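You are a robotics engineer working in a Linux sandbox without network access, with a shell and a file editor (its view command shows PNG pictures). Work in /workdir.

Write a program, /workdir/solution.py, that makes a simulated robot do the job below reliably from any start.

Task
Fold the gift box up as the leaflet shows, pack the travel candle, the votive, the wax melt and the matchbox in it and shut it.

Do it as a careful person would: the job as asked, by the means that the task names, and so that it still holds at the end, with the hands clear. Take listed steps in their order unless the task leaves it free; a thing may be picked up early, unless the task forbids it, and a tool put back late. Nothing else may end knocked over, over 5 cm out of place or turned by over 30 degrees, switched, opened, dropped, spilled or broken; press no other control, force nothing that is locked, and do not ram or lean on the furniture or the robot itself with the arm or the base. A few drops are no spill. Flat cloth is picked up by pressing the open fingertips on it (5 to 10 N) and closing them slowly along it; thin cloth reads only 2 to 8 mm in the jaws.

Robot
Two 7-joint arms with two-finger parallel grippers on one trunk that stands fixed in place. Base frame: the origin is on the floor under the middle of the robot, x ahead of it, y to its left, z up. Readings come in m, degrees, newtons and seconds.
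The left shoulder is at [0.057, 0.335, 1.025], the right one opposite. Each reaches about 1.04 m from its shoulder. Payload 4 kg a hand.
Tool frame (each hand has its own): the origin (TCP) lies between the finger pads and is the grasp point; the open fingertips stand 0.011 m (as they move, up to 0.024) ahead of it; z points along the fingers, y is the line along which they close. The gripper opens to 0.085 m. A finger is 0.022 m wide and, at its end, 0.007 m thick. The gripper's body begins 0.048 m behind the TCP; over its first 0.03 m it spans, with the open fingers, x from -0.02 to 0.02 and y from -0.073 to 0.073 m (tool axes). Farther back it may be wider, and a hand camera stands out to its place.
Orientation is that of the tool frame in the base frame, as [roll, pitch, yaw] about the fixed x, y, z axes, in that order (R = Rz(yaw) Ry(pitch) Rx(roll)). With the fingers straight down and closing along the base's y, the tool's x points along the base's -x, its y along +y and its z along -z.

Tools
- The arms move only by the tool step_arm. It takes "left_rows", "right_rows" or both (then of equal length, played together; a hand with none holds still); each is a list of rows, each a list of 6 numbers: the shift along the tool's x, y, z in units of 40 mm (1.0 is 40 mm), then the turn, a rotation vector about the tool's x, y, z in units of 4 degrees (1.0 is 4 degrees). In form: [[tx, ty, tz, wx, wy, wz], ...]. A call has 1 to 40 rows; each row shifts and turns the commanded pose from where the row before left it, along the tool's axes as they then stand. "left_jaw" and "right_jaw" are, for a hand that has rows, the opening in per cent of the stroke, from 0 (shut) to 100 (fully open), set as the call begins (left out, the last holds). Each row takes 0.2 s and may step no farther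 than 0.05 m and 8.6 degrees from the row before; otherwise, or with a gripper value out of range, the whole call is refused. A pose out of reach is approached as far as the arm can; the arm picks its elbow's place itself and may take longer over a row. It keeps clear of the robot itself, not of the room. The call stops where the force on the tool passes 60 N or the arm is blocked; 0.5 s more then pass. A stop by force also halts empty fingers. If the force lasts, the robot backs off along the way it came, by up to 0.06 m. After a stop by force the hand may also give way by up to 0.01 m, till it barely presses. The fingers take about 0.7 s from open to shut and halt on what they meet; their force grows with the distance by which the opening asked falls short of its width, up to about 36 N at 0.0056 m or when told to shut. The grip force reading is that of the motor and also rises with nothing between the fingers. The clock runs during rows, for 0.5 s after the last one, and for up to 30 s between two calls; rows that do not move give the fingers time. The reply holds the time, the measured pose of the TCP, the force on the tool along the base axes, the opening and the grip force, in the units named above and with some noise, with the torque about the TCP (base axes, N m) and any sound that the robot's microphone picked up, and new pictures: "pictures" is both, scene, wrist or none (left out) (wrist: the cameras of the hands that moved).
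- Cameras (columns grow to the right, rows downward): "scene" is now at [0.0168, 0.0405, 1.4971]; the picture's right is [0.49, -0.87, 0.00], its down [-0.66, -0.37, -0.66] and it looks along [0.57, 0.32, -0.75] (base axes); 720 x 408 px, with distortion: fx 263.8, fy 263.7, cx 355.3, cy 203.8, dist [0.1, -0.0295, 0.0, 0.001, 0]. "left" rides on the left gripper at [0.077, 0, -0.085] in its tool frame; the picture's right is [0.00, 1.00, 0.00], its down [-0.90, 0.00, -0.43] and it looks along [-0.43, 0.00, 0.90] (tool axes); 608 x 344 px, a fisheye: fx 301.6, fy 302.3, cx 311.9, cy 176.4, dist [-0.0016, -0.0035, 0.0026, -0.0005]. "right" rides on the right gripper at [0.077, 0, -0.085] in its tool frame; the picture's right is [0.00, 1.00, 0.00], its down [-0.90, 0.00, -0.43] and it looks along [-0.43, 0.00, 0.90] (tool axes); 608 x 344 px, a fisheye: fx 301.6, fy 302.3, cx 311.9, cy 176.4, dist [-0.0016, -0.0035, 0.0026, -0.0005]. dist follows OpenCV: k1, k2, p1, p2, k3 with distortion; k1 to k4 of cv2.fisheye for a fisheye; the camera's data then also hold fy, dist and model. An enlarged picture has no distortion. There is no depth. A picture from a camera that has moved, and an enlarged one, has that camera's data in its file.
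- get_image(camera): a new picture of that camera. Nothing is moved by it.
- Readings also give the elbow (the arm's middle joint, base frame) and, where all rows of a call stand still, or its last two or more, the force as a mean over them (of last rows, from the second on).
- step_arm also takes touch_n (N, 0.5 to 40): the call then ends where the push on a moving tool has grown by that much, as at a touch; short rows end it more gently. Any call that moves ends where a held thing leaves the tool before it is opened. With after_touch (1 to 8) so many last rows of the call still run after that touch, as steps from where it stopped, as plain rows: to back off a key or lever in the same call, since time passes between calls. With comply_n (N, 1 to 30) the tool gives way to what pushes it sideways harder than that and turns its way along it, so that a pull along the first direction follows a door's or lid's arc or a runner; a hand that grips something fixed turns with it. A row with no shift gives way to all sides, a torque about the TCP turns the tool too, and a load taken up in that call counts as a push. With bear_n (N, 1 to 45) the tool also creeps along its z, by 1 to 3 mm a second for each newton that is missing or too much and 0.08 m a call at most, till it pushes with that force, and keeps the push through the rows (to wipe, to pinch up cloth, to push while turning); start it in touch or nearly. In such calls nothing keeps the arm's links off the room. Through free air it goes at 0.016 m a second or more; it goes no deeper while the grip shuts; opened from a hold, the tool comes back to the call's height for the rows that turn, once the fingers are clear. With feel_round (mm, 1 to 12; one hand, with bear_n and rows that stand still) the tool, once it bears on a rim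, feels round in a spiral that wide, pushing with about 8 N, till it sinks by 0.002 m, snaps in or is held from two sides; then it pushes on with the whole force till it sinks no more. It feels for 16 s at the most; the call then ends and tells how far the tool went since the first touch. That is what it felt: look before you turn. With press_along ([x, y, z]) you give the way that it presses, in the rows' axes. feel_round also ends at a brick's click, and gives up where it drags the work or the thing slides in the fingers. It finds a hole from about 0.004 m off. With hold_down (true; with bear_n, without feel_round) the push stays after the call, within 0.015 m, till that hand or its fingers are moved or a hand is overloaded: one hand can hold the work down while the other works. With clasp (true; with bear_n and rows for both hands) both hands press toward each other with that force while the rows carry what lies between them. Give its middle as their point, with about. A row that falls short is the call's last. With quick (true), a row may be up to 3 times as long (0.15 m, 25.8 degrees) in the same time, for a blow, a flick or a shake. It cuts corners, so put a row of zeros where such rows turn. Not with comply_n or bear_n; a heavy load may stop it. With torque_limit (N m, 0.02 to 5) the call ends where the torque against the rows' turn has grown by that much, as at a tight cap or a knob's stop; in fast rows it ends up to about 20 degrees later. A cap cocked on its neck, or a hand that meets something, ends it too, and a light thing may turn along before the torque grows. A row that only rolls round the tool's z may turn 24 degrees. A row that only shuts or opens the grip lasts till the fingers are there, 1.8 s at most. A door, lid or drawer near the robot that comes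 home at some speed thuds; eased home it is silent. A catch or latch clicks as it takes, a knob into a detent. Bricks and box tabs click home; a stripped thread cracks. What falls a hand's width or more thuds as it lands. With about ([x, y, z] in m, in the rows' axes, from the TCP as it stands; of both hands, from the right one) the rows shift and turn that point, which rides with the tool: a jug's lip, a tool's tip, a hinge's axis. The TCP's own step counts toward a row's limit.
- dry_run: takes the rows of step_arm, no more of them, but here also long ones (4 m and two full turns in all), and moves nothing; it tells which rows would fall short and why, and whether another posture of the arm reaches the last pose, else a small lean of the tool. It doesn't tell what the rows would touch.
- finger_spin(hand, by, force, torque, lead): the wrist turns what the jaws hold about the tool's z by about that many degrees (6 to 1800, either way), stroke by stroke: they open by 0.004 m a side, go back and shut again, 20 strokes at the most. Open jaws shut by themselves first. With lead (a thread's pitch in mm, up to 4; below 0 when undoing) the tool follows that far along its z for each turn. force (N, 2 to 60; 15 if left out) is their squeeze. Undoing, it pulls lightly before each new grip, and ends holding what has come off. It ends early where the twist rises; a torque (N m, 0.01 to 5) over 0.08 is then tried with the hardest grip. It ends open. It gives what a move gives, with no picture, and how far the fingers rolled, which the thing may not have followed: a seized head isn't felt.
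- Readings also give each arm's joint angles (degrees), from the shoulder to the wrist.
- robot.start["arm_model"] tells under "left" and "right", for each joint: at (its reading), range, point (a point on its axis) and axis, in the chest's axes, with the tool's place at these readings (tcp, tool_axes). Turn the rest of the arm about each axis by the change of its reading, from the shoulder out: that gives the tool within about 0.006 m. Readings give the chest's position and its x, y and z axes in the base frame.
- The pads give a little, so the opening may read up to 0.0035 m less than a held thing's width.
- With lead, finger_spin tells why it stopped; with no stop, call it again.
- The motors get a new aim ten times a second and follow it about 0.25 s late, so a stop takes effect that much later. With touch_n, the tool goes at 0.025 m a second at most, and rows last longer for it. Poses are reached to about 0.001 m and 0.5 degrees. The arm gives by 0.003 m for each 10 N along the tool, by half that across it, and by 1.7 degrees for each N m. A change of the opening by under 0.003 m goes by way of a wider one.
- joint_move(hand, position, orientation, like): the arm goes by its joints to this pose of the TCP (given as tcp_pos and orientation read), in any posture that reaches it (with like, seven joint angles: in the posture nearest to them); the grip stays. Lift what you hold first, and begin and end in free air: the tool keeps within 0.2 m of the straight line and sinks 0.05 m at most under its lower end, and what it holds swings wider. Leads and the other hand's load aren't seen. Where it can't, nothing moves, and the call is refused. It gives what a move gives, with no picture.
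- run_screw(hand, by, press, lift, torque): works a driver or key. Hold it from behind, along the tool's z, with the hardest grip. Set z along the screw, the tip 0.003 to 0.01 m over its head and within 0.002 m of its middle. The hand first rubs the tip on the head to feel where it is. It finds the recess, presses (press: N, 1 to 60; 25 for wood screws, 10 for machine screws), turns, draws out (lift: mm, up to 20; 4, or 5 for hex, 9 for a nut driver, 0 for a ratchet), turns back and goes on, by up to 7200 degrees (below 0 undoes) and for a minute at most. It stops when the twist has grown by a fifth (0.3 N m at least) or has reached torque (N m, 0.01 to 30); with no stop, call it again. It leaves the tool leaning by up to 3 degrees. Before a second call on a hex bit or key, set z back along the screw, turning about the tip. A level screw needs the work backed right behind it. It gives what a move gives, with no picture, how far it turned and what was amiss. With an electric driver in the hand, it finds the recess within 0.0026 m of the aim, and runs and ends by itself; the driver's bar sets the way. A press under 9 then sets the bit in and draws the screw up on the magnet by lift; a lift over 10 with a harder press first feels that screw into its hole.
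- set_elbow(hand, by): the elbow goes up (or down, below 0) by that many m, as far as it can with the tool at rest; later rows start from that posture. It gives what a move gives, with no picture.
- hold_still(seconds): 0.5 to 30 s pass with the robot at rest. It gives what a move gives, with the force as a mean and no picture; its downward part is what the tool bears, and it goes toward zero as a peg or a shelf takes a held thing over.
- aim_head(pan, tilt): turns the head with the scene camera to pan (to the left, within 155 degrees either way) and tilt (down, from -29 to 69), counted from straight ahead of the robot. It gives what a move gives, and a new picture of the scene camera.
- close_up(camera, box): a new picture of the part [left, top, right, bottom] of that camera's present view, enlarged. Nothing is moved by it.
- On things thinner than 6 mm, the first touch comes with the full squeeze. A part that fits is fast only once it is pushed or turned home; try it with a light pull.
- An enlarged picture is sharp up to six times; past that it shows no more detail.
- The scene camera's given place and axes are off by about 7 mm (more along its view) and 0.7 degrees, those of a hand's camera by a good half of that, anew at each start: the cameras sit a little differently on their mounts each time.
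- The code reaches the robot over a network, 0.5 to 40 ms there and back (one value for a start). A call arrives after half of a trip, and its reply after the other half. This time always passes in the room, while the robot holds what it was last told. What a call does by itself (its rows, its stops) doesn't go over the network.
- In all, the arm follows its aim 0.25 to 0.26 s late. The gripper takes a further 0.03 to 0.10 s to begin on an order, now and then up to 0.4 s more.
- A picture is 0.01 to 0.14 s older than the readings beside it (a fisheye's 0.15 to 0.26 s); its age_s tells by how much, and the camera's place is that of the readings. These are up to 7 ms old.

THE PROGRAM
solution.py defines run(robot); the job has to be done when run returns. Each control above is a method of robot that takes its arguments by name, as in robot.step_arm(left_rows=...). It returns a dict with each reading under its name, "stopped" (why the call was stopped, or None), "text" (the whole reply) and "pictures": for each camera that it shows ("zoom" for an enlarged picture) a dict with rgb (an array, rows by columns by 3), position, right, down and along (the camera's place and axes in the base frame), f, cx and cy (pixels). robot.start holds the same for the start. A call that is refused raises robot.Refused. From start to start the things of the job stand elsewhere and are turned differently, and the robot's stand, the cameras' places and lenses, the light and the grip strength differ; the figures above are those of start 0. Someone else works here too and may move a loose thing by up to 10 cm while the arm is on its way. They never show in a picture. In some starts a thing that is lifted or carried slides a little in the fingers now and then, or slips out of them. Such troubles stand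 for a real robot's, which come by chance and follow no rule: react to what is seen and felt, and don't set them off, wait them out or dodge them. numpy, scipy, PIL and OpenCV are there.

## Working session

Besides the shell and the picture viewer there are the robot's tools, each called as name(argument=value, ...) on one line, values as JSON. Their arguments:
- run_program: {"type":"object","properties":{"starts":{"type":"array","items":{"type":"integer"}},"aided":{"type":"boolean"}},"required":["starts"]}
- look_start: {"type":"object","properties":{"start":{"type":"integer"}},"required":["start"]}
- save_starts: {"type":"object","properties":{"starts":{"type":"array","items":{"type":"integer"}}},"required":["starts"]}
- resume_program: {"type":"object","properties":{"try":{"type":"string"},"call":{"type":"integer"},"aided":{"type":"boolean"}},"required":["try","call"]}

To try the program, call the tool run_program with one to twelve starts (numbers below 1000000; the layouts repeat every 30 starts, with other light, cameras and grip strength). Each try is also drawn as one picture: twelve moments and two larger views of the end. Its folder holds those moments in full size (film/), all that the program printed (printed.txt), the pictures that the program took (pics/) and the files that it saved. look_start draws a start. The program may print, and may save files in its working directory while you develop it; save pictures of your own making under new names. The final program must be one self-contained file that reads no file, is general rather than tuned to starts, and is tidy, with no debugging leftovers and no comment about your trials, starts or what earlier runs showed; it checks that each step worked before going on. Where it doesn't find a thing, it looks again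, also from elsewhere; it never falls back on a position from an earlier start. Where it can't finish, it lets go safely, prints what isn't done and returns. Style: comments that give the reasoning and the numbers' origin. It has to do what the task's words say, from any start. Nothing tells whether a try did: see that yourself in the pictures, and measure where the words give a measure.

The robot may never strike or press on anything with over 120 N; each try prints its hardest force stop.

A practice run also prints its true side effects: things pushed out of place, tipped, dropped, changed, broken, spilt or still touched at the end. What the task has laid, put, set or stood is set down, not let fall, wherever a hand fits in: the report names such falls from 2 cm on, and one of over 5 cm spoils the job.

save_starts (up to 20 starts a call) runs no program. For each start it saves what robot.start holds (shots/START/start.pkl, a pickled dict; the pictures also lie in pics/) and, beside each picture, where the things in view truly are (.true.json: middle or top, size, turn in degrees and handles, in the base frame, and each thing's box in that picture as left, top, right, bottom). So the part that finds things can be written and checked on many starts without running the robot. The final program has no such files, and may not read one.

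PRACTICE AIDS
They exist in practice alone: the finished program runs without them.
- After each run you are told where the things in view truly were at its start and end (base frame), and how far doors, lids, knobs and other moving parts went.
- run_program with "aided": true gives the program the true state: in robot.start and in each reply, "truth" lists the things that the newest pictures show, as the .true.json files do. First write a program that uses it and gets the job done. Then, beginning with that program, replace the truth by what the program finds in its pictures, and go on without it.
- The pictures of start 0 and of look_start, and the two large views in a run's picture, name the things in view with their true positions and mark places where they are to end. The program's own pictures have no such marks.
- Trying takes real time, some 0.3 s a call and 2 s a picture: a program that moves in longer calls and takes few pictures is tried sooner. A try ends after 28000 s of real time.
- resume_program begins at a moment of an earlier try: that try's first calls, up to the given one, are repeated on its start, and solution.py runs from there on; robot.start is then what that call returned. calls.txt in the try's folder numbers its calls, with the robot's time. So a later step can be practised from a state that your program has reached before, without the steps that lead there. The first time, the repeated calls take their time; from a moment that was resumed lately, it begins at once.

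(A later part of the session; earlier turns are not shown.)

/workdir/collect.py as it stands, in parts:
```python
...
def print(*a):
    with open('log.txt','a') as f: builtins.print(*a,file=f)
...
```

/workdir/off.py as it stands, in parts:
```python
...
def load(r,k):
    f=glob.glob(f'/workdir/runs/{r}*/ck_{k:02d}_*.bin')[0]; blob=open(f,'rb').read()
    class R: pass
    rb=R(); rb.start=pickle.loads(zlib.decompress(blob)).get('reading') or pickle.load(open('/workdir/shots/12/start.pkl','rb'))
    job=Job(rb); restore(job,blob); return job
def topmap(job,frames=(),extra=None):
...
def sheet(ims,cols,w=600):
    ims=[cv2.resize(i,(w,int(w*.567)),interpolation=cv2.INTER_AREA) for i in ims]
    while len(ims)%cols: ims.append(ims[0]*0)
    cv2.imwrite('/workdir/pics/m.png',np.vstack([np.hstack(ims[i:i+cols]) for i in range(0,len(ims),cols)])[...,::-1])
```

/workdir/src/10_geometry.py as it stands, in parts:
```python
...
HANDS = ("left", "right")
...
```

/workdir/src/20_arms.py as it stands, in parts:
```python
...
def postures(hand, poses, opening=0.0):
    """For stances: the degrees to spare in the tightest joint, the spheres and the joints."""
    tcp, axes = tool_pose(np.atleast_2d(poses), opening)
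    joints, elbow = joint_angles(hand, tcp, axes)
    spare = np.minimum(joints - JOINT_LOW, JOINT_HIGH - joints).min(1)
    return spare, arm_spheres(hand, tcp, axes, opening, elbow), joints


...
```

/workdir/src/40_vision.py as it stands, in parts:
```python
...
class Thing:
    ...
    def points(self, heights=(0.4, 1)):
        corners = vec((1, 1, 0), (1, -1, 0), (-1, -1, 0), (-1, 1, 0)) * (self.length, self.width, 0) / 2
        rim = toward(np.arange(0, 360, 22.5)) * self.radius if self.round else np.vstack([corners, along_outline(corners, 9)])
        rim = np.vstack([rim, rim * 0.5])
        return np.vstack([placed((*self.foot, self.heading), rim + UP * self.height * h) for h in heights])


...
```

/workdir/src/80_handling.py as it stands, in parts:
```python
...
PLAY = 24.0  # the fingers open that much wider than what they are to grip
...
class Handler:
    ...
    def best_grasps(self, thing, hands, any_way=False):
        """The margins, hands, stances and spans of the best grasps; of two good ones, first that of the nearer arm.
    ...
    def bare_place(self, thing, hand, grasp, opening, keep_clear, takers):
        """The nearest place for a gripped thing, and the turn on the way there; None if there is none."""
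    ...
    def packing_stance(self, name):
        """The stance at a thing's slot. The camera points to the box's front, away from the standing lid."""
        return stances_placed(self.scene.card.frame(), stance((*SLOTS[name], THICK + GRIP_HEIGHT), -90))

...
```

```bash
cd /workdir && python3 - <<'E'
import pickle,numpy as np,glob
for d in sorted(glob.glob('/workdir/runs/076_*')):
    C=pickle.load(open(d+'/calls.pkl','rb'))
    for i,(n,who,r) in enumerate(C):
        if who[0].startswith('press_home') and 'touch' in who[-1]:
            p='left' if r['left_gripper_width']<0.003 else 'right'; w='left' if p=='right' else 'right'
            z=lambda r,h: r[h+'_tcp_pos'][2]*1000
            j=max(k for k in range(i) if C[k][1][0]=='work:1327')
            print(d[-3:],n,p,'presser',[round(z(C[k][2],p),1) for k in range(i,i+4)],'xy',[np.round((np.array(C[k][2][p+'_tcp_pos'])-C[i][2][p+'_tcp_pos'])[:2]*1000,1).tolist() for k in (i+3,)],np.round(r[p+'_orientation']),'w',[round(C[k][2][w+'_gripper_width']*1000,1) for k in (j-2,j,i,i+1,i+3)],'z',[round(z(C[k][2],w),1) for k in (j-4,j-3,j-2,j,i+3)], 'rel',np.round((np.array(r[p+'_tcp_pos'])-r[w+'_tcp_pos'])*1000))
E
```

```text
100 216 right presser [801.0, 799.3, 798.6, 797.1] xy [[-0.5, -0.9]] [-138.    0.  -89.] w [9.3, 9.4, 9.4, 9.4, 9.8] z [766.8, 766.8, 767.3, 774.5, 774.5] rel [-89. -29.  26.]
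101 228 left presser [799.7, 799.0, 797.6, 797.3] xy [[-0.5, 0.7]] [138.  -0.  75.] w [9.6, 9.7, 9.6, 9.6, 9.6] z [766.3, 766.8, 767.1, 772.5, 772.3] rel [-88.  27.  27.]
103 203 left presser [801.5, 800.9, 798.5, 797.4] xy [[-1.3, 0.8]] [-138.    0.  -91.] w [9.9, 9.6, 9.2, 9.2, 9.2] z [766.4, 766.8, 766.9, 770.2, 769.7] rel [-88.  25.  31.]
104 228 right presser [799.9, 799.0, 797.6, 797.2] xy [[-1.0, -0.9]] [138.   0.  90.] w [9.4, 9.8, 9.2, 9.2, 9.2] z [766.4, 766.8, 767.4, 772.2, 772.1] rel [-88. -26.  28.]
106 230 left presser [800.5, 799.1, 798.3, 797.3] xy [[-0.7, 1.8]] [138.   0.  74.] w [9.2, 9.3, 9.3, 9.3, 9.3] z [766.3, 766.7, 767.1, 772.5, 772.4] rel [-87.  30.  28.]
107 234 left presser [800.7, 799.4, 798.4, 797.4] xy [[-1.0, 0.9]] [138.   0.  90.] w [9.1, 9.6, 9.2, 9.2, 9.2] z [767.0, 767.2, 767.4, 773.7, 773.7] rel [-94.   2.  27.]
112 260 right presser [799.7, 799.1, 797.8, 797.5] xy [[-0.7, -1.1]] [138.  -0.  90.] w [9.0, 9.6, 9.2, 9.2, 9.4] z [766.4, 766.7, 767.1, 771.6, 771.4] rel [-90. -27.  28.]
113 230 right presser [801.7, 800.6, 798.8, 797.6] xy [[-0.9, -1.8]] [138.   0.  91.] w [9.2, 9.2, 9.2, 9.2, 9.2] z [766.5, 766.5, 767.2, 773.2, 772.7] rel [-80. -44.  29.]
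116 234 right presser [799.9, 799.4, 798.7, 797.7] xy [[-0.7, -1.1]] [-138.   -0.  -90.] w [9.2, 9.6, 9.3, 9.3, 9.3] z [766.3, 766.8, 767.2, 771.5, 771.4] rel [-89. -24.  28.]
117 234 right presser [801.7, 801.1, 800.9, 800.7] xy [[-1.1, -0.2]] [138.  -0.  75.] w [9.2, 9.1, 9.1, 9.1, 9.1] z [766.4, 766.9, 767.1, 770.4, 770.9] rel [-92.  -2.  31.]
119 211 left presser [800.3, 799.6, 798.7, 797.8] xy [[-1.2, 1.5]] [-138.   -0. -105.] w [9.3, 9.7, 9.3, 9.3, 9.3] z [766.5, 766.9, 767.2, 771.3, 771.2] rel [-86.  27.  29.]
t98 205 right presser [801.4, 799.8, 798.5, 797.3] xy [[-0.7, -1.1]] [138.   0.  76.] w [9.2, 9.7, 9.3, 9.3, 9.3] z [767.1, 767.1, 767.2, 774.6, 774.7] rel [-90. -22.  27.]
```

```bash
cd /workdir && for s in 98 100 101 103 104 106 107 112 113 116 117 119; do echo "$s: $(grep -h 'heard' runs/076_start$s/log.txt | tr -s ' ' | tr '\n' ' ')"; done; ./L 103 6 | head -24 | cut -c1-250; ./L 107 16 | cut -c1-250; ./L 112 3 | head -12| cut -c1-250;  ./L 112 13 | cut -c1-250
```

```text
98: [207 374s] heard: click, click 
100: [218 416s] heard: click, click 
101: [229 406s] heard: click, click 
103: [205 404s] heard: click, click 
104: [229 406s] heard: click, click 
106: [231 444s] heard: click, click 
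107: [236 418s] heard: click, click 
112: [261 449s] heard: click, click 
113: [232 411s] heard: click, click 
116: [236 417s] heard: click, click 
117: [249 444s] heard: thud, thud 
119: [213 399s] heard: click, click 
/workdir/runs/076_start103
[169 322s] STEP 6 fold_next fold the front wall over and lock it
[181 345s] hold 1.8s worker right cam (-90, 0 margin 16 holder [-12.4 26.7 7.5] [3.2 36 -45.4] [1.1 -1.7 21.2]
[201 395s] FLIP left [8.6, 50.8, -50.5, 129.4, -64.8, -66.2, 128.4] ['fold_next', 'work', 'press_home', 'travel', 'move']
[205 404s] heard: click, click
[213 412s] look3 0.69 at [579 148 344] err [0.2 -0.8] 0.9 front=83/89 top=87/90 inner=92/89 LS=92/89 LFE=89 LBE=92 RS=83/89 RFE=89 RBE=92
[213 412s] STEP 7 fold_next raise the back wall
[213 412s] stageplan 9.7s goal [550 225 739.5 195] [16, 16, 16, 16, 16, 16, 16]
[215 441s] joint_move left
[215 441s] FLIP left [37.6, 3.1, -5.8, 110.6, 43.1, 41.2, 20.2] ['g', 'pick', 'travel', 'unflip', 'take_planned_posture']
[222 451s] pick travel candle left ([381.3, 292.6, 739.5], [-1.3, 0.4], [11.6, -3.1, -15] 47.9
[225 456s] set_down travel candle [350 320 739.5] high 2.1
[235 472s] pick wax melt left ([409.6, 199.9, 739.5], [0.4, -0.9], [11.6, -3.1, -15] 44.4
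[238 478s] set_down wax melt [410 395 739.5] high 1.4
[243 485s] look2 0.88 at [581 147 345] err [-1.6 -0.4] 0.3 front=86/89 top=87/90 inner=92/89 LS=92 LFE=89 LBE=92 RS=87 RFE=89 RBE=92
[252 500s] look2 0.94 at [555 226 195] err [1.3 -0.1] 0.3 front=89 top=87/90 inner=92/89 LS=91 LFE=89 LBE=93 RS=89 RFE=89 RBE=92
[263 514s] hold 13.0s worker right cam (-90, -180 margin 16 holder [-28.3 2 4.2] [-1.7 19.9 -15.7] [0.2 0.1 21.4]
[282 554s] look3 0.94 at [553 226 195] err [1.7 0] 0.1 front=90 top=87/90 inner=92/89 back=39 lid=40/37 LS=89 LFE=89 LBE=93 RS=89 RFE=89 RBE=91
[282 554s] STEP 8 fold_next lay the lid back
[294 574s] hold 1.3s worker left cam 0 margin 16 holder [-30.5 -10.9 4.7] [-34.5 -9.4 105.2] [0.1 -0.1 17.6]
[303 588s] look3 0.82 at [548 221 196] err [2.1 -1.4] 0.1 front=89 top=87 inner=92/89 back=6/11 lid=19/13 LS=88 LFE=89 LBE=93 RS=86/89 RFE=89 RBE=91
[303 588s] STEP 9 fold_next fold up the flap
[314 610s] hold 1.8s worker right cam 90.0 margin 16 holder [-24.7 150.6 7] [-2.9 27.7 136.3] [0.3 0.4 20.4]
[327 627s] look3 0.97 at [547 221 197] err [1.2 -0.2] -0.1 front=89 top=87 inner=92/89 back=7/11 lid=17/12 flap=60 LS=88 LFE=89 LBE=94/91 RS=86/89 RFE=89 RBE=91
/workdir/runs/076_start107
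[464 776s] STEP 16 pack_next pack the matchbox
[471 786s] pick matchbox right ([438 , -261.3, 739.6], [1 , 0.3], [0 , 0 , -8.7] 35.8
[477 791s] look2 1.00 at [478 -52 -0] err [1.9 -0.2] 0.3 front=87 top=85/90 inner=92/89 back=41 lid=27/24 flap=61 LS=90 LW=92 LFE=89 LBE=89 RS=89 RW=90 RFE=89 RBE=88/92
[480 796s] set_down matchbox [513 -72.9 742.6] high -3.7
[483 798s] lies True [-3 -1.5] [-2 -1.1]
[483 798s] STEP 17 fold_next shut the lid
[493 812s] hold 0.7s worker left cam 0 margin 9 holder [-0.2 -64 37.4] [-0 -28.1 -90.4] [-0.6 0 17]
[493 812s] seat [-0.2 -63 37.4] moved [0 -62 38] true [-2.7 -63.9 37]
[509 836s] look3 0.98 at [478 -52 -0] err [2 -0.7] 0.5 front=86/89 top=85/90 inner=92/89 back=86 lid=90 flap=85 LS=89 LW=92 LFE=89 LBE=89 RS=90 RW=89/92 RFE=89 RBE=88/92
[509 836s] ALL DONE
/workdir/runs/076_start112
[55 106s] STEP 3 fold_next fold up the left side
[63 124s] pick travel candle right ([454.3, -37.9, 739.8], [-2.3, -3.1], [0, 0, -15] 47.4
[66 129s] set_down travel candle [470 -10 739.8] high 1.2
[69 134s] STOP stopped in row 6 (left hand: the force on the tool passed its limit at 60 N (the readings are from after the stop; the commanded pose is now the mea
[74 137s] STOP stopped in row 3 (left hand: the arm was blocked; the commanded pose is now the measured one
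[88 154s] hold 1.3s worker right cam 180.0 margin 10 holder [34.6 19.8 4.6] [6.3 35.2 -20.3] [1 -0.2 17.7]
[102 175s] look3 0.80 at [606 -130 340] err [-1.4 1.5] 0.1 LS=71/85 LFE=-30/-39 LBE=-31/-39 RS=83 RFE=-39 RBE=-28/-38
[102 175s] STEP 4 fold_next turn in the right ears
[105 193s] left hand out of reach, approached as far as the arm can: row 27 (row 27: the arm would meet the other arm; short by 0.007 m and 7.0 degrees
[119 205s] hold 0.9s worker right cam -90 margin 15 holder [-22.1 4.9 8.8] [-36 0.1 -200] [0.1 0.5 19.9]
[139 233s] look3 0.79 at [600 -126 339] err [-1 1.5] 0.6 LS=80/85 LFE=-32/-39 LBE=-31/-39 RS=84 RFE=91 RBE=87/91
/workdir/runs/076_start112
[421 695s] STEP 13 pack_next pack the travel candle
[428 705s] pick travel candle left ([517.5, 259.8, 739.8], [-0.5, 3.2], [0, 0, 135] 47.8
[434 709s] look2 0.99 at [527 49 195] err [2.3 -3.3] 0.6 front=86/89 top=86/91 inner=92/88 back=45/42 lid=23/27 flap=63/59 LS=91 LW=92 LFE=89 LBE=89 RS=87 RW=90 RFE=85/89 RBE=90
[437 714s] set_down travel candle [561.9 30 742.8] high 0.1
[440 716s] lies True [-0.5 -0.6] [-0.9 1]
[440 716s] STEP 14 pack_next pack the votive
[447 726s] pick votive right ([877.7, -183.9, 739.8], [-0.7, 1.9], [-20.8, -12 , 30] 40.3
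[450 732s] set_down votive [725 -100 739.8] high 3.1
[459 744s] pick votive right ([723.4, -100.1, 739.8], [0.6, 0.1], [0, 0, 30] 40.4
[466 756s] look2 0.84 at [526 51 196] err [1 -1.7] 0.4 front=84/89 top=85/91 inner=92/88 back=44/42 lid=23/27 flap=63/59 LS=93/89 LW=92 LFE=89 LBE=89 RS=86/89 RW=90 RFE=85/89 RBE=90
[469 761s] set_down votive [503 11.9 742.8] high -1.5
[472 764s] lies True [-2.6 -1.9] [-2 0.1]
[472 764s] STEP 15 pack_next pack the wax melt
[480 781s] pick wax melt left ([302.4, 32.3, 739.8], [1.6, -2.3], [0, 0, 0] 43.2
[486 786s] look2 0.98 at [527 49 195] err [2.5 -3.4] 0.9 front=86/89 top=85/91 inner=92/88 back=44/42 lid=24/27 flap=63/59 LS=93/89 LW=92 LFE=89 LBE=89 RS=86/89 RW=90 RFE=85/89 RBE=90
[489 791s] set_down wax melt [546.1 79.3 742.8] high 2.0
[492 794s] lies True [-0.4 0] [-2.1 3.7]
[492 794s] STEP 16 pack_next pack the matchbox
[492 794s] FAILED Failed('could not move the matchbox aside' set_aside:1834 < pack:1903 < pack_next:2147 < attempt:2204 < run:2331
```

```bash
cd /workdir && ./L 98 13 | head -22 | cut -c1-250; ./L 113 15 | cut -c1-250; cat src/90_*.py
```

```text
/workdir/runs/076_start98
[386 652s] STEP 13 pack_next pack the travel candle
[393 665s] pick travel candle right ([317.5, 167.5, 739.4], [2.5, -0.5], [0, 0, 15] 47.5
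[400 675s] look2 0.99 at [514 200 197] err [-1.6 -0.8] 0.2 front=88 top=86/90 inner=92/89 back=41 lid=24 flap=57 LS=90 LW=93 LFE=89 LBE=93 RS=88 RW=91 RFE=89 RBE=90
[403 680s] set_down travel candle [549.1 181.2 742.4] high -1.3
[406 683s] lies True [-3.2 0.9] [-2.1 2.8]
[406 683s] STEP 14 pack_next pack the votive
[413 694s] pick votive right ([942.5, -32 , 739.4], [-0.5, -1], [-38.2, -38.2, 45] 40.4
[414 697s] FLIP right [2.0, 65.3, -39.2, 87.8, -14.9, -15.0, 56.3] ['pack', 'set_aside', 'carry', 'travel', 'move']
[417 704s] set_down votive [725 65 739.4] high 2.3
[420 710s] FLIP right [-21.2, 46.1, -66.6, 82.4, 45.8, 24.9, -4.4] ['make_room', 'travel', 'unflip', 'go', 'move']
[421 716s] joint_move right
[429 734s] pick votive left ([724.8, 64.3, 739.4], [0.2, -0.3], [0, 0, 0] 40.4
[436 741s] look2 0.99 at [515 200 197] err [-0 -1.4] 0.5 front=87 top=86/90 inner=92/89 back=41 lid=25 flap=57 LS=88 LW=93 LFE=89 LBE=93 RS=91 RW=90 RFE=89 RBE=90
[439 745s] set_down votive [492.6 160.5 742.4] high 2.8
[442 748s] lies True [3 -3.7] [1.4 -0.5]
[442 748s] STEP 15 pack_next pack the wax melt
[449 758s] pick wax melt left ([519.7, 409.8, 739.4], [2.3, 2.2], [0, 0, 75] 42.6
[455 763s] look2 0.94 at [515 199 197] err [-0.2 -1.6] 0.4 front=87 top=86/90 inner=92/89 back=40 lid=25 flap=57 LS=87 LW=92 LFE=89 LBE=93 RS=92/89 RW=90 RFE=89 RBE=90
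[458 767s] set_down wax melt [533.3 229.9 742.4] high 1.0
[461 770s] lies True [1.4 -0.8] [-0.3 2.1]
[461 770s] STEP 16 pack_next pack the matchbox
/workdir/runs/076_start113
[458 777s] STEP 15 pack_next pack the wax melt
[466 795s] pick wax melt left ([678 , 243.9, 739.6], [-0 , -2.9], [0, 0, -105] 43.4
[473 806s] look2 1.00 at [524 171 195] err [0 -1.5] -0.1 front=87 top=86 inner=92 back=40 lid=25 flap=58 LS=90 LW=92 LFE=89 LBE=88 RS=89 RW=87/91 RFE=89 RBE=94
[476 810s] set_down wax melt [543.2 200.5 742.6] high 0.9
[479 813s] lies True [0.2 -0.8] [-0.2 1.5]
[479 813s] STEP 16 pack_next pack the matchbox
[486 827s] pick matchbox left ([837.7, -134.2, 739.6], [0.3, 0.2], [-24.3, 41.4, -59.5] 53.2
[489 848s] FLIP left [57.4, 59.2, 34.7, 89.7, 31.4, -7.7, -67.8] ['pack', 'set_aside', 'carry', 'travel', 'move']
[489 848s] STOP stopped in row 34 (left hand: the held thing left the tool; the commanded pose is now the measured one
[492 856s] FLIP left [69.1, 42.9, 62.2, 74.8, -42.8, 35.8, 7.5] ['park', 'travel', 'unflip', 'go', 'move']
[493 860s] joint_move left
[495 866s] find_again matchbox matchbox[2.9 -0.2]
[502 877s] pick matchbox right ([711.8, -60.4, 739.6], [-2.8, -2.6], [0 , 0 , 76.4] 36.0
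[505 882s] set_down matchbox [695 -40 739.6] high 1.9
[514 894s] pick matchbox right ([696.6, -40.5, 739.6], [-1.6, -0.5], [0, 0, 77] 36.1
[520 899s] look2 0.98 at [525 172 195] err [0.6 -0.6] 0.3 front=88 top=86 inner=92 back=40 lid=25 flap=58 LS=90 LW=91 LFE=89 LBE=89 RS=90 RW=87/91 RFE=89 RBE=94
[523 904s] set_down matchbox [485.5 183 742.6] high 0.2
[526 907s] lies True [-3 -1.3] [-2.5 -3]
[526 907s] STEP 17 fold_next shut the lid
[536 920s] hold 0.8s worker right cam 180 margin 9 holder [-26.9 -62.2 38.3] [-7.4 27 105.6] [0.4 0.4 16.4]
[536 920s] seat [-26.9 -63 38.3] moved [-25 -63.8 38] true [-26.4 -62.4 37.9]
[552 943s] look3 0.88 at [519 172 196] err [-0 -0.6] -0.5 front=86/89 top=86/88 inner=92 back=89 lid=90/94 flap=85 LS=92/89 LW=92 LFE=89 LBE=89 RS=89 RW=87/91 RFE=89 RBE=94
[552 943s] ALL DONE
# ---------------------------------------------------------------------------------------------
# The job
# ---------------------------------------------------------------------------------------------

class Job:
    def __init__(self, robot):
        self.arms = Arms(robot)
        self.scene = Scene(robot, self.arms)
        self.handler, self.stager = Handler(self.scene), None
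        # In the leaflet's order.
        self.folds = [side_crease(1), side_crease(-1), Ears(1), Ears(-1), Front(),
                      Back("raise the back wall", FLAP_EDGE - LID_HINGE, TRAY), LayBack(), flap_crease(), wing_crease(1), wing_crease(-1),
                      Back("stand the lid up again", FLAP_HINGE - LID_HINGE, {**LID_READY, "back": 9}), Shut()]

    def steps(self):
        return [self.find_things, self.prepare] + [self.fold_next] * (len(self.folds) - 1) + [self.pack_next] * len(SLOTS) + [self.fold_next]

    def left_to_do(self):
        folds = [fold.task for fold in self.folds]
        return folds[:-1] + [f"pack the {name}" for name in SLOTS if name not in self.scene.packed] + folds[-1:]

    def find_things(self):
        """A first look and touch correct the scene camera; the second look then maps the table truly."""
        scene = self.scene
        scene.survey()
        scene.calibrate(min(HANDS, key=lambda hand: np.linalg.norm(scene.card.frame()[:3] - SHOULDER * MIRROR[hand])))
        scene.survey()
        self.stager = Stager(scene, self.handler)

    def prepare(self):
        self.choose_side()
        self.stager.stage(self.folds)
        self.scene.calibrate(other(self.scene.calibrated[0]))

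    def choose_side(self):
        """Of a left and a right fold, the one that is in better reach comes first."""
        pair = self.folds[:2]
        if len({fold.task.replace("left", "right") for fold in pair}) == 1:
            self.folds[:2] = sorted(pair, key=lambda fold: -min(self.stager.margin(self.scene.card.frame(), fold), GOOD_MARGIN))

    def pack_next(self):
        if not self.scene.packed:
            self.stager.stage(self.folds)
        self.handler.pack(next(name for name in SLOTS if name not in self.scene.packed))

    def take_hold(self, fold, caution):
        """Hold the card down for a fold, with the working hand over its start."""
        scene, arms = self.scene, self.arms
        for attempt in range(5):
            self.stager.stage(self.folds)
            planned = fold.frame(scene.card)
            _, hand, camera, hold = fold.plan(scene.planner(), planned, caution)
            if hand is None:
                break
            holder, over = other(hand), np.r_[hold[:2], planned[2] + HOVER, hold[3:]]
            scene.planner(scene.card).travel({holder: over, hand: stances_placed(planned, fold.ways[camera][0])}, dict.fromkeys(HANDS, 0))
            for each in HANDS:
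                arms.level_elbow(each, 25)
            scene.sure_look()
            frame = fold.frame(scene.card)
            if max(np.linalg.norm(frame[:2] - planned[:2]), np.linalg.norm(arms.tip(holder) - over[:3])) > 12 or abs(wrap(frame[3] - planned[3])) > 6:
                continue
            hold = stances_placed(vec(*frame[:3], frame[3] - planned[3]), moved(hold, -planned[:3]))
            worker, before = Worker(scene, hand, frame, camera), scene.card
            arms.go(holder, moved(hold, UP * 45), step=20)
            worker.hold(hold, fold.force)
            # A last look tells whether the box was moved meanwhile. One camera alone may err by 5 mm.
            scene.card = fold.held(before)
            share = scene.look([hand]) if attempt < 3 else 1
            if share > 0.4 and (share < 0.7 or np.linalg.norm(fold.frame(scene.card)[:2] - frame[:2]) < 12):
                scene.card = before
                return worker
            worker.release()
            scene.card = scene.card.changed({"base": 0}) if share > 0.4 else before
        raise Failed("the arms can't both reach the box")

    def fold_next(self):
        self.choose_side()
        scene, fold = self.scene, self.folds[0]
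        trouble, caution = "the card did not stay folded", 0.0
        for _ in range(4):
            worker = self.take_hold(fold, caution)
            try:
                fold.work(worker)
                worker.relax()
                worker.release()
            except Blocked as stop:
                trouble = stop
                self.withdraw()
                caution += 15
            scene.sure_look(fold)
            if fold.done(scene.card):
                del self.folds[0]
                return
        raise Failed(trouble)

    def attempt(self, step):
        """Do a step. If an arm is stopped on the way, see where everything is and begin the step again."""
        for tries_left in (2, 1, 0):
            try:
                return step()
            except (Blocked, self.arms.robot.Refused):
                if not tries_left or self.stager is None:
                    raise
            self.withdraw()
            self.scene.sure_look()
            for name in SLOTS.keys() - self.scene.things.keys() - self.scene.packed.keys():
                self.handler.find_again(name, HANDS[0])

    def withdraw(self):
        """Set down whatever is held, let go and take both hands up."""
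        arms = self.arms
        for hand in HANDS * 2:  # one arm may have to wait until the other is out of its way
            try:
                arms.resync(hand)
                if arms.width(hand) > max(arms.opening[hand] + 2, 25):
                    arms.touch(hand, -UP * 200)
                if arms.width(hand) > THICK / 2 and (arms.width(hand) > arms.opening[hand] + 1 or arms.opening[hand] < 12):
                    arms.grip(hand, min(arms.width(hand) + 14, STROKE))
                if self.scene.card:
                    arms.lift(hand, self.scene.card["z"] + 130 - arms.tip(hand)[2])
            except (Failed, arms.robot.Refused) as trouble:
                print(f"The {hand} hand could not withdraw: {trouble}")


def run(robot):
    job = Job(robot)
    try:
        for step in job.steps():
            job.attempt(step)
    except (Failed, robot.Refused) as trouble:
        print(f"Stopped: {trouble}. Not done: {'; '.join(job.left_to_do())}.")
    job.withdraw()
```

```bash
cd /workdir && ./C 107 492 511; echo; ./C 101 499 518;  ./C 112 62 76
```

```text
492 press:776<bear:771                           L [477,157,826] F[0,-1,0] w0 R [477,-128,798] F[-1,0,19] w0
494 fold_next:2187<work:1488                     L [479,13,813] F[-2,1,0] w0 R [477,-128,798] F[1,0,19] w0
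495 fold_next:2187<work:1488                     L [478,-16,817] F[0,1,2] w0 R [477,-128,798] F[0,-1,19] w0
496 fold_next:2187<work:1492                     L [478,-16,817] F[-1,2,3] w0 R [477,-124,800] F[1,-2,18] w0
497 fold_next:2187<work:1492                     L [479,-16,817] F[-2,5,6] w0 R [477,-117,801] F[-1,-4,19] w0
498 fold_next:2187<work:1492                     L [480,-23,810] F[0,4,4] w0 R [477,-116,801] F[0,-3,20] w0
499 fold_next:2187<work:1492                     L [480,-26,809] F[0,4,5] w0 R [477,-119,801] F[-1,-4,19] w0
500 fold_next:2187<work:1492                     L [480,-29,807] F[-1,4,8] w0 R [477,-122,800] F[2,-2,18] w0
501 fold_next:2187<work:1492                     L [480,-29,805] F[0,3,5] w0 R [477,-129,798] F[1,-2,18] w0
502 release:1072<lift:783                        L [479,-31,803] F[1,2,3] w0 R [473,-130,822] F[0,0,-1] w0
503 release:1072<lift:783                        L [478,-31,803] F[1,1,1] w0 R [473,-130,831] F[0,0,0] w0
504 fold_next:2187<work:1496                     L [478,-32,801] F[-1,1,3] w0 R [473,-130,831] F[0,0,0] w0
505 fold_next:2187<work:1497                     L [479,-32,815] F[0,0,0] w0 R [473,-130,831] F[1,0,1] w0
506 fold_next:2187<work:1498                     L [478,-32,876] F[0,-1,-1] w0 R [473,-130,831] F[0,0,-1] w0

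499 press:776<bear:771                           L [506,170,826] F[0,0,1] w0 R [410,-97,798] F[1,0,20] w0
501 fold_next:2187<work:1488                     L [466,32,811] F[1,2,0] w0 R [410,-98,798] F[0,-1,20] w0
502 fold_next:2187<work:1488                     L [458,3,816] F[0,1,1] w0 R [410,-97,798] F[0,-1,19] w0
503 fold_next:2187<work:1492                     L [458,4,818] F[0,4,4] w0 R [409,-94,800] F[-2,-3,15] w0
504 fold_next:2187<work:1492                     L [458,3,816] F[0,6,5] w0 R [407,-86,801] F[-2,-2,21] w0
505 fold_next:2187<work:1492                     L [457,-3,811] F[0,4,5] w0 R [407,-86,801] F[-1,-2,21] w0
506 fold_next:2187<work:1492                     L [456,-7,809] F[0,4,6] w0 R [408,-89,801] F[-1,-3,17] w0
507 fold_next:2187<work:1492                     L [456,-9,807] F[0,4,9] w0 R [408,-91,800] F[-1,-4,19] w0
508 fold_next:2187<work:1492                     L [455,-9,805] F[1,2,5] w0 R [410,-100,797] F[0,-2,16] w0
509 release:1072<lift:783                        L [455,-10,803] F[1,1,1] w0 R [408,-98,822] F[0,0,0] w0
510 release:1072<lift:783                        L [455,-10,803] F[0,0,2] w0 R [409,-98,829] F[-1,0,0] w0
511 fold_next:2187<work:1496                     L [453,-12,801] F[0,0,3] w0 R [408,-98,829] F[0,0,-1] w0
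512 fold_next:2187<work:1497                     L [454,-13,815] F[0,1,-1] w0 R [408,-98,829] F[0,-1,0] w0
513 fold_next:2187<work:1498                     L [454,-12,874] F[0,0,-1] w0 R [408,-98,829] F[-1,0,0] w0
62 set_aside:1820<pick:1769                     L [199,737,984] F[0,-1,0] w0 R [455,-40,762] F[0,-1,8] w47
63 set_aside:1820<pick:1771                     L [199,737,984] F[0,0,0] w0 R [452,-41,805] F[-1,0,0] w47
64 carry:1793<travel:957                        L [199,737,984] F[0,1,0] w0 R [471,-13,810] F[0,0,0] w47
65 set_aside:1829<lower:1800                    L [199,737,984] F[0,0,1] w0 R [470,-9,810] F[0,1,-1] w47
66 set_aside:1829<lower:1801                    L [199,737,984] F[0,0,-1] w0 R [469,-6,762] F[0,0,1] w47
67 set_aside:1830<let_go:1807                   L [199,737,984] F[0,1,0] w0 R [469,-6,762] F[0,0,0] w53
68 let_go:1808<lift:783                         L [199,737,984] F[0,0,0] w0 R [470,-7,832] F[0,1,0] w53
69 take_hold:2159<travel:957                    L [343,739,1026] F[1,0,0] w0 R [475,-20,833] F[0,0,-1] w0
70 withdraw:2224<lift:783                       L [344,739,1026] F[0,0,0] w0 R [477,-19,895] F[-1,-1,0] w0
74 take_hold:2159<travel:957                    L [368,712,1038] F[-1,0,1] w0 R [478,-23,892] F[0,0,0] w0
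```

```bash
cd /workdir && python3 - <<'E'
exec(open('/workdir/off.py').read())
import glob
fs=sorted(glob.glob('/workdir/runs/076_start107/pics/*.png'))[-3:]+sorted(glob.glob('/workdir/runs/076_start101/pics/*.png'))[-3:]
print(fs); sheet([cv2.imread(f)[...,::-1] for f in fs],3,520)
job=load('076_start112',99); h=job.handler; t=job.scene.things['matchbox']; print(t.foot,t.heading)
hands=[hand for hand in HANDS if postures(hand,h.packing_stance('matchbox'))[0][0]>-4]; print(hands,[postures(hand,h.packing_stance('matchbox'))[0][0] for hand in HANDS])
for m,hand,g,span in h.best_grasps(t,HANDS,True): print(m,hand,g.round(),span, m>-4 and h.bare_place(t,hand,g,span+PLAY,job.scene.card.points(),hands))
cv2.imwrite('/workdir/pics/m2.png',topmap(job)[...,::-1])
E
```

```text
['/workdir/runs/076_start107/pics/557_left.png', '/workdir/runs/076_start107/pics/558_right.png', '/workdir/runs/076_start107/pics/559_zoom.png', '/workdir/runs/076_start101/pics/564_left.png', '/workdir/runs/076_start101/pics/565_right.png', '/workdir/runs/076_start101/pics/566_zoom.png']
[ 869.1 -319.   739.8] 5.194429397583008
['left', 'right'] [np.float64(25.085744855686535), np.float64(35.43884873405194)]
-11.795903044929766 right [ 870. -319.  747.  -18.   -2.    5.] 36 False
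-39.999999999999964 right [ 869. -319.  745.    0.   -0.  275.] 53 False
-39.99999999999997 left [ 869. -319.  745.   -0.   -0.  185.] 36 False
-39.99999999999998 left [ 869. -319.  745.   -0.    0.   95.] 53 False
```

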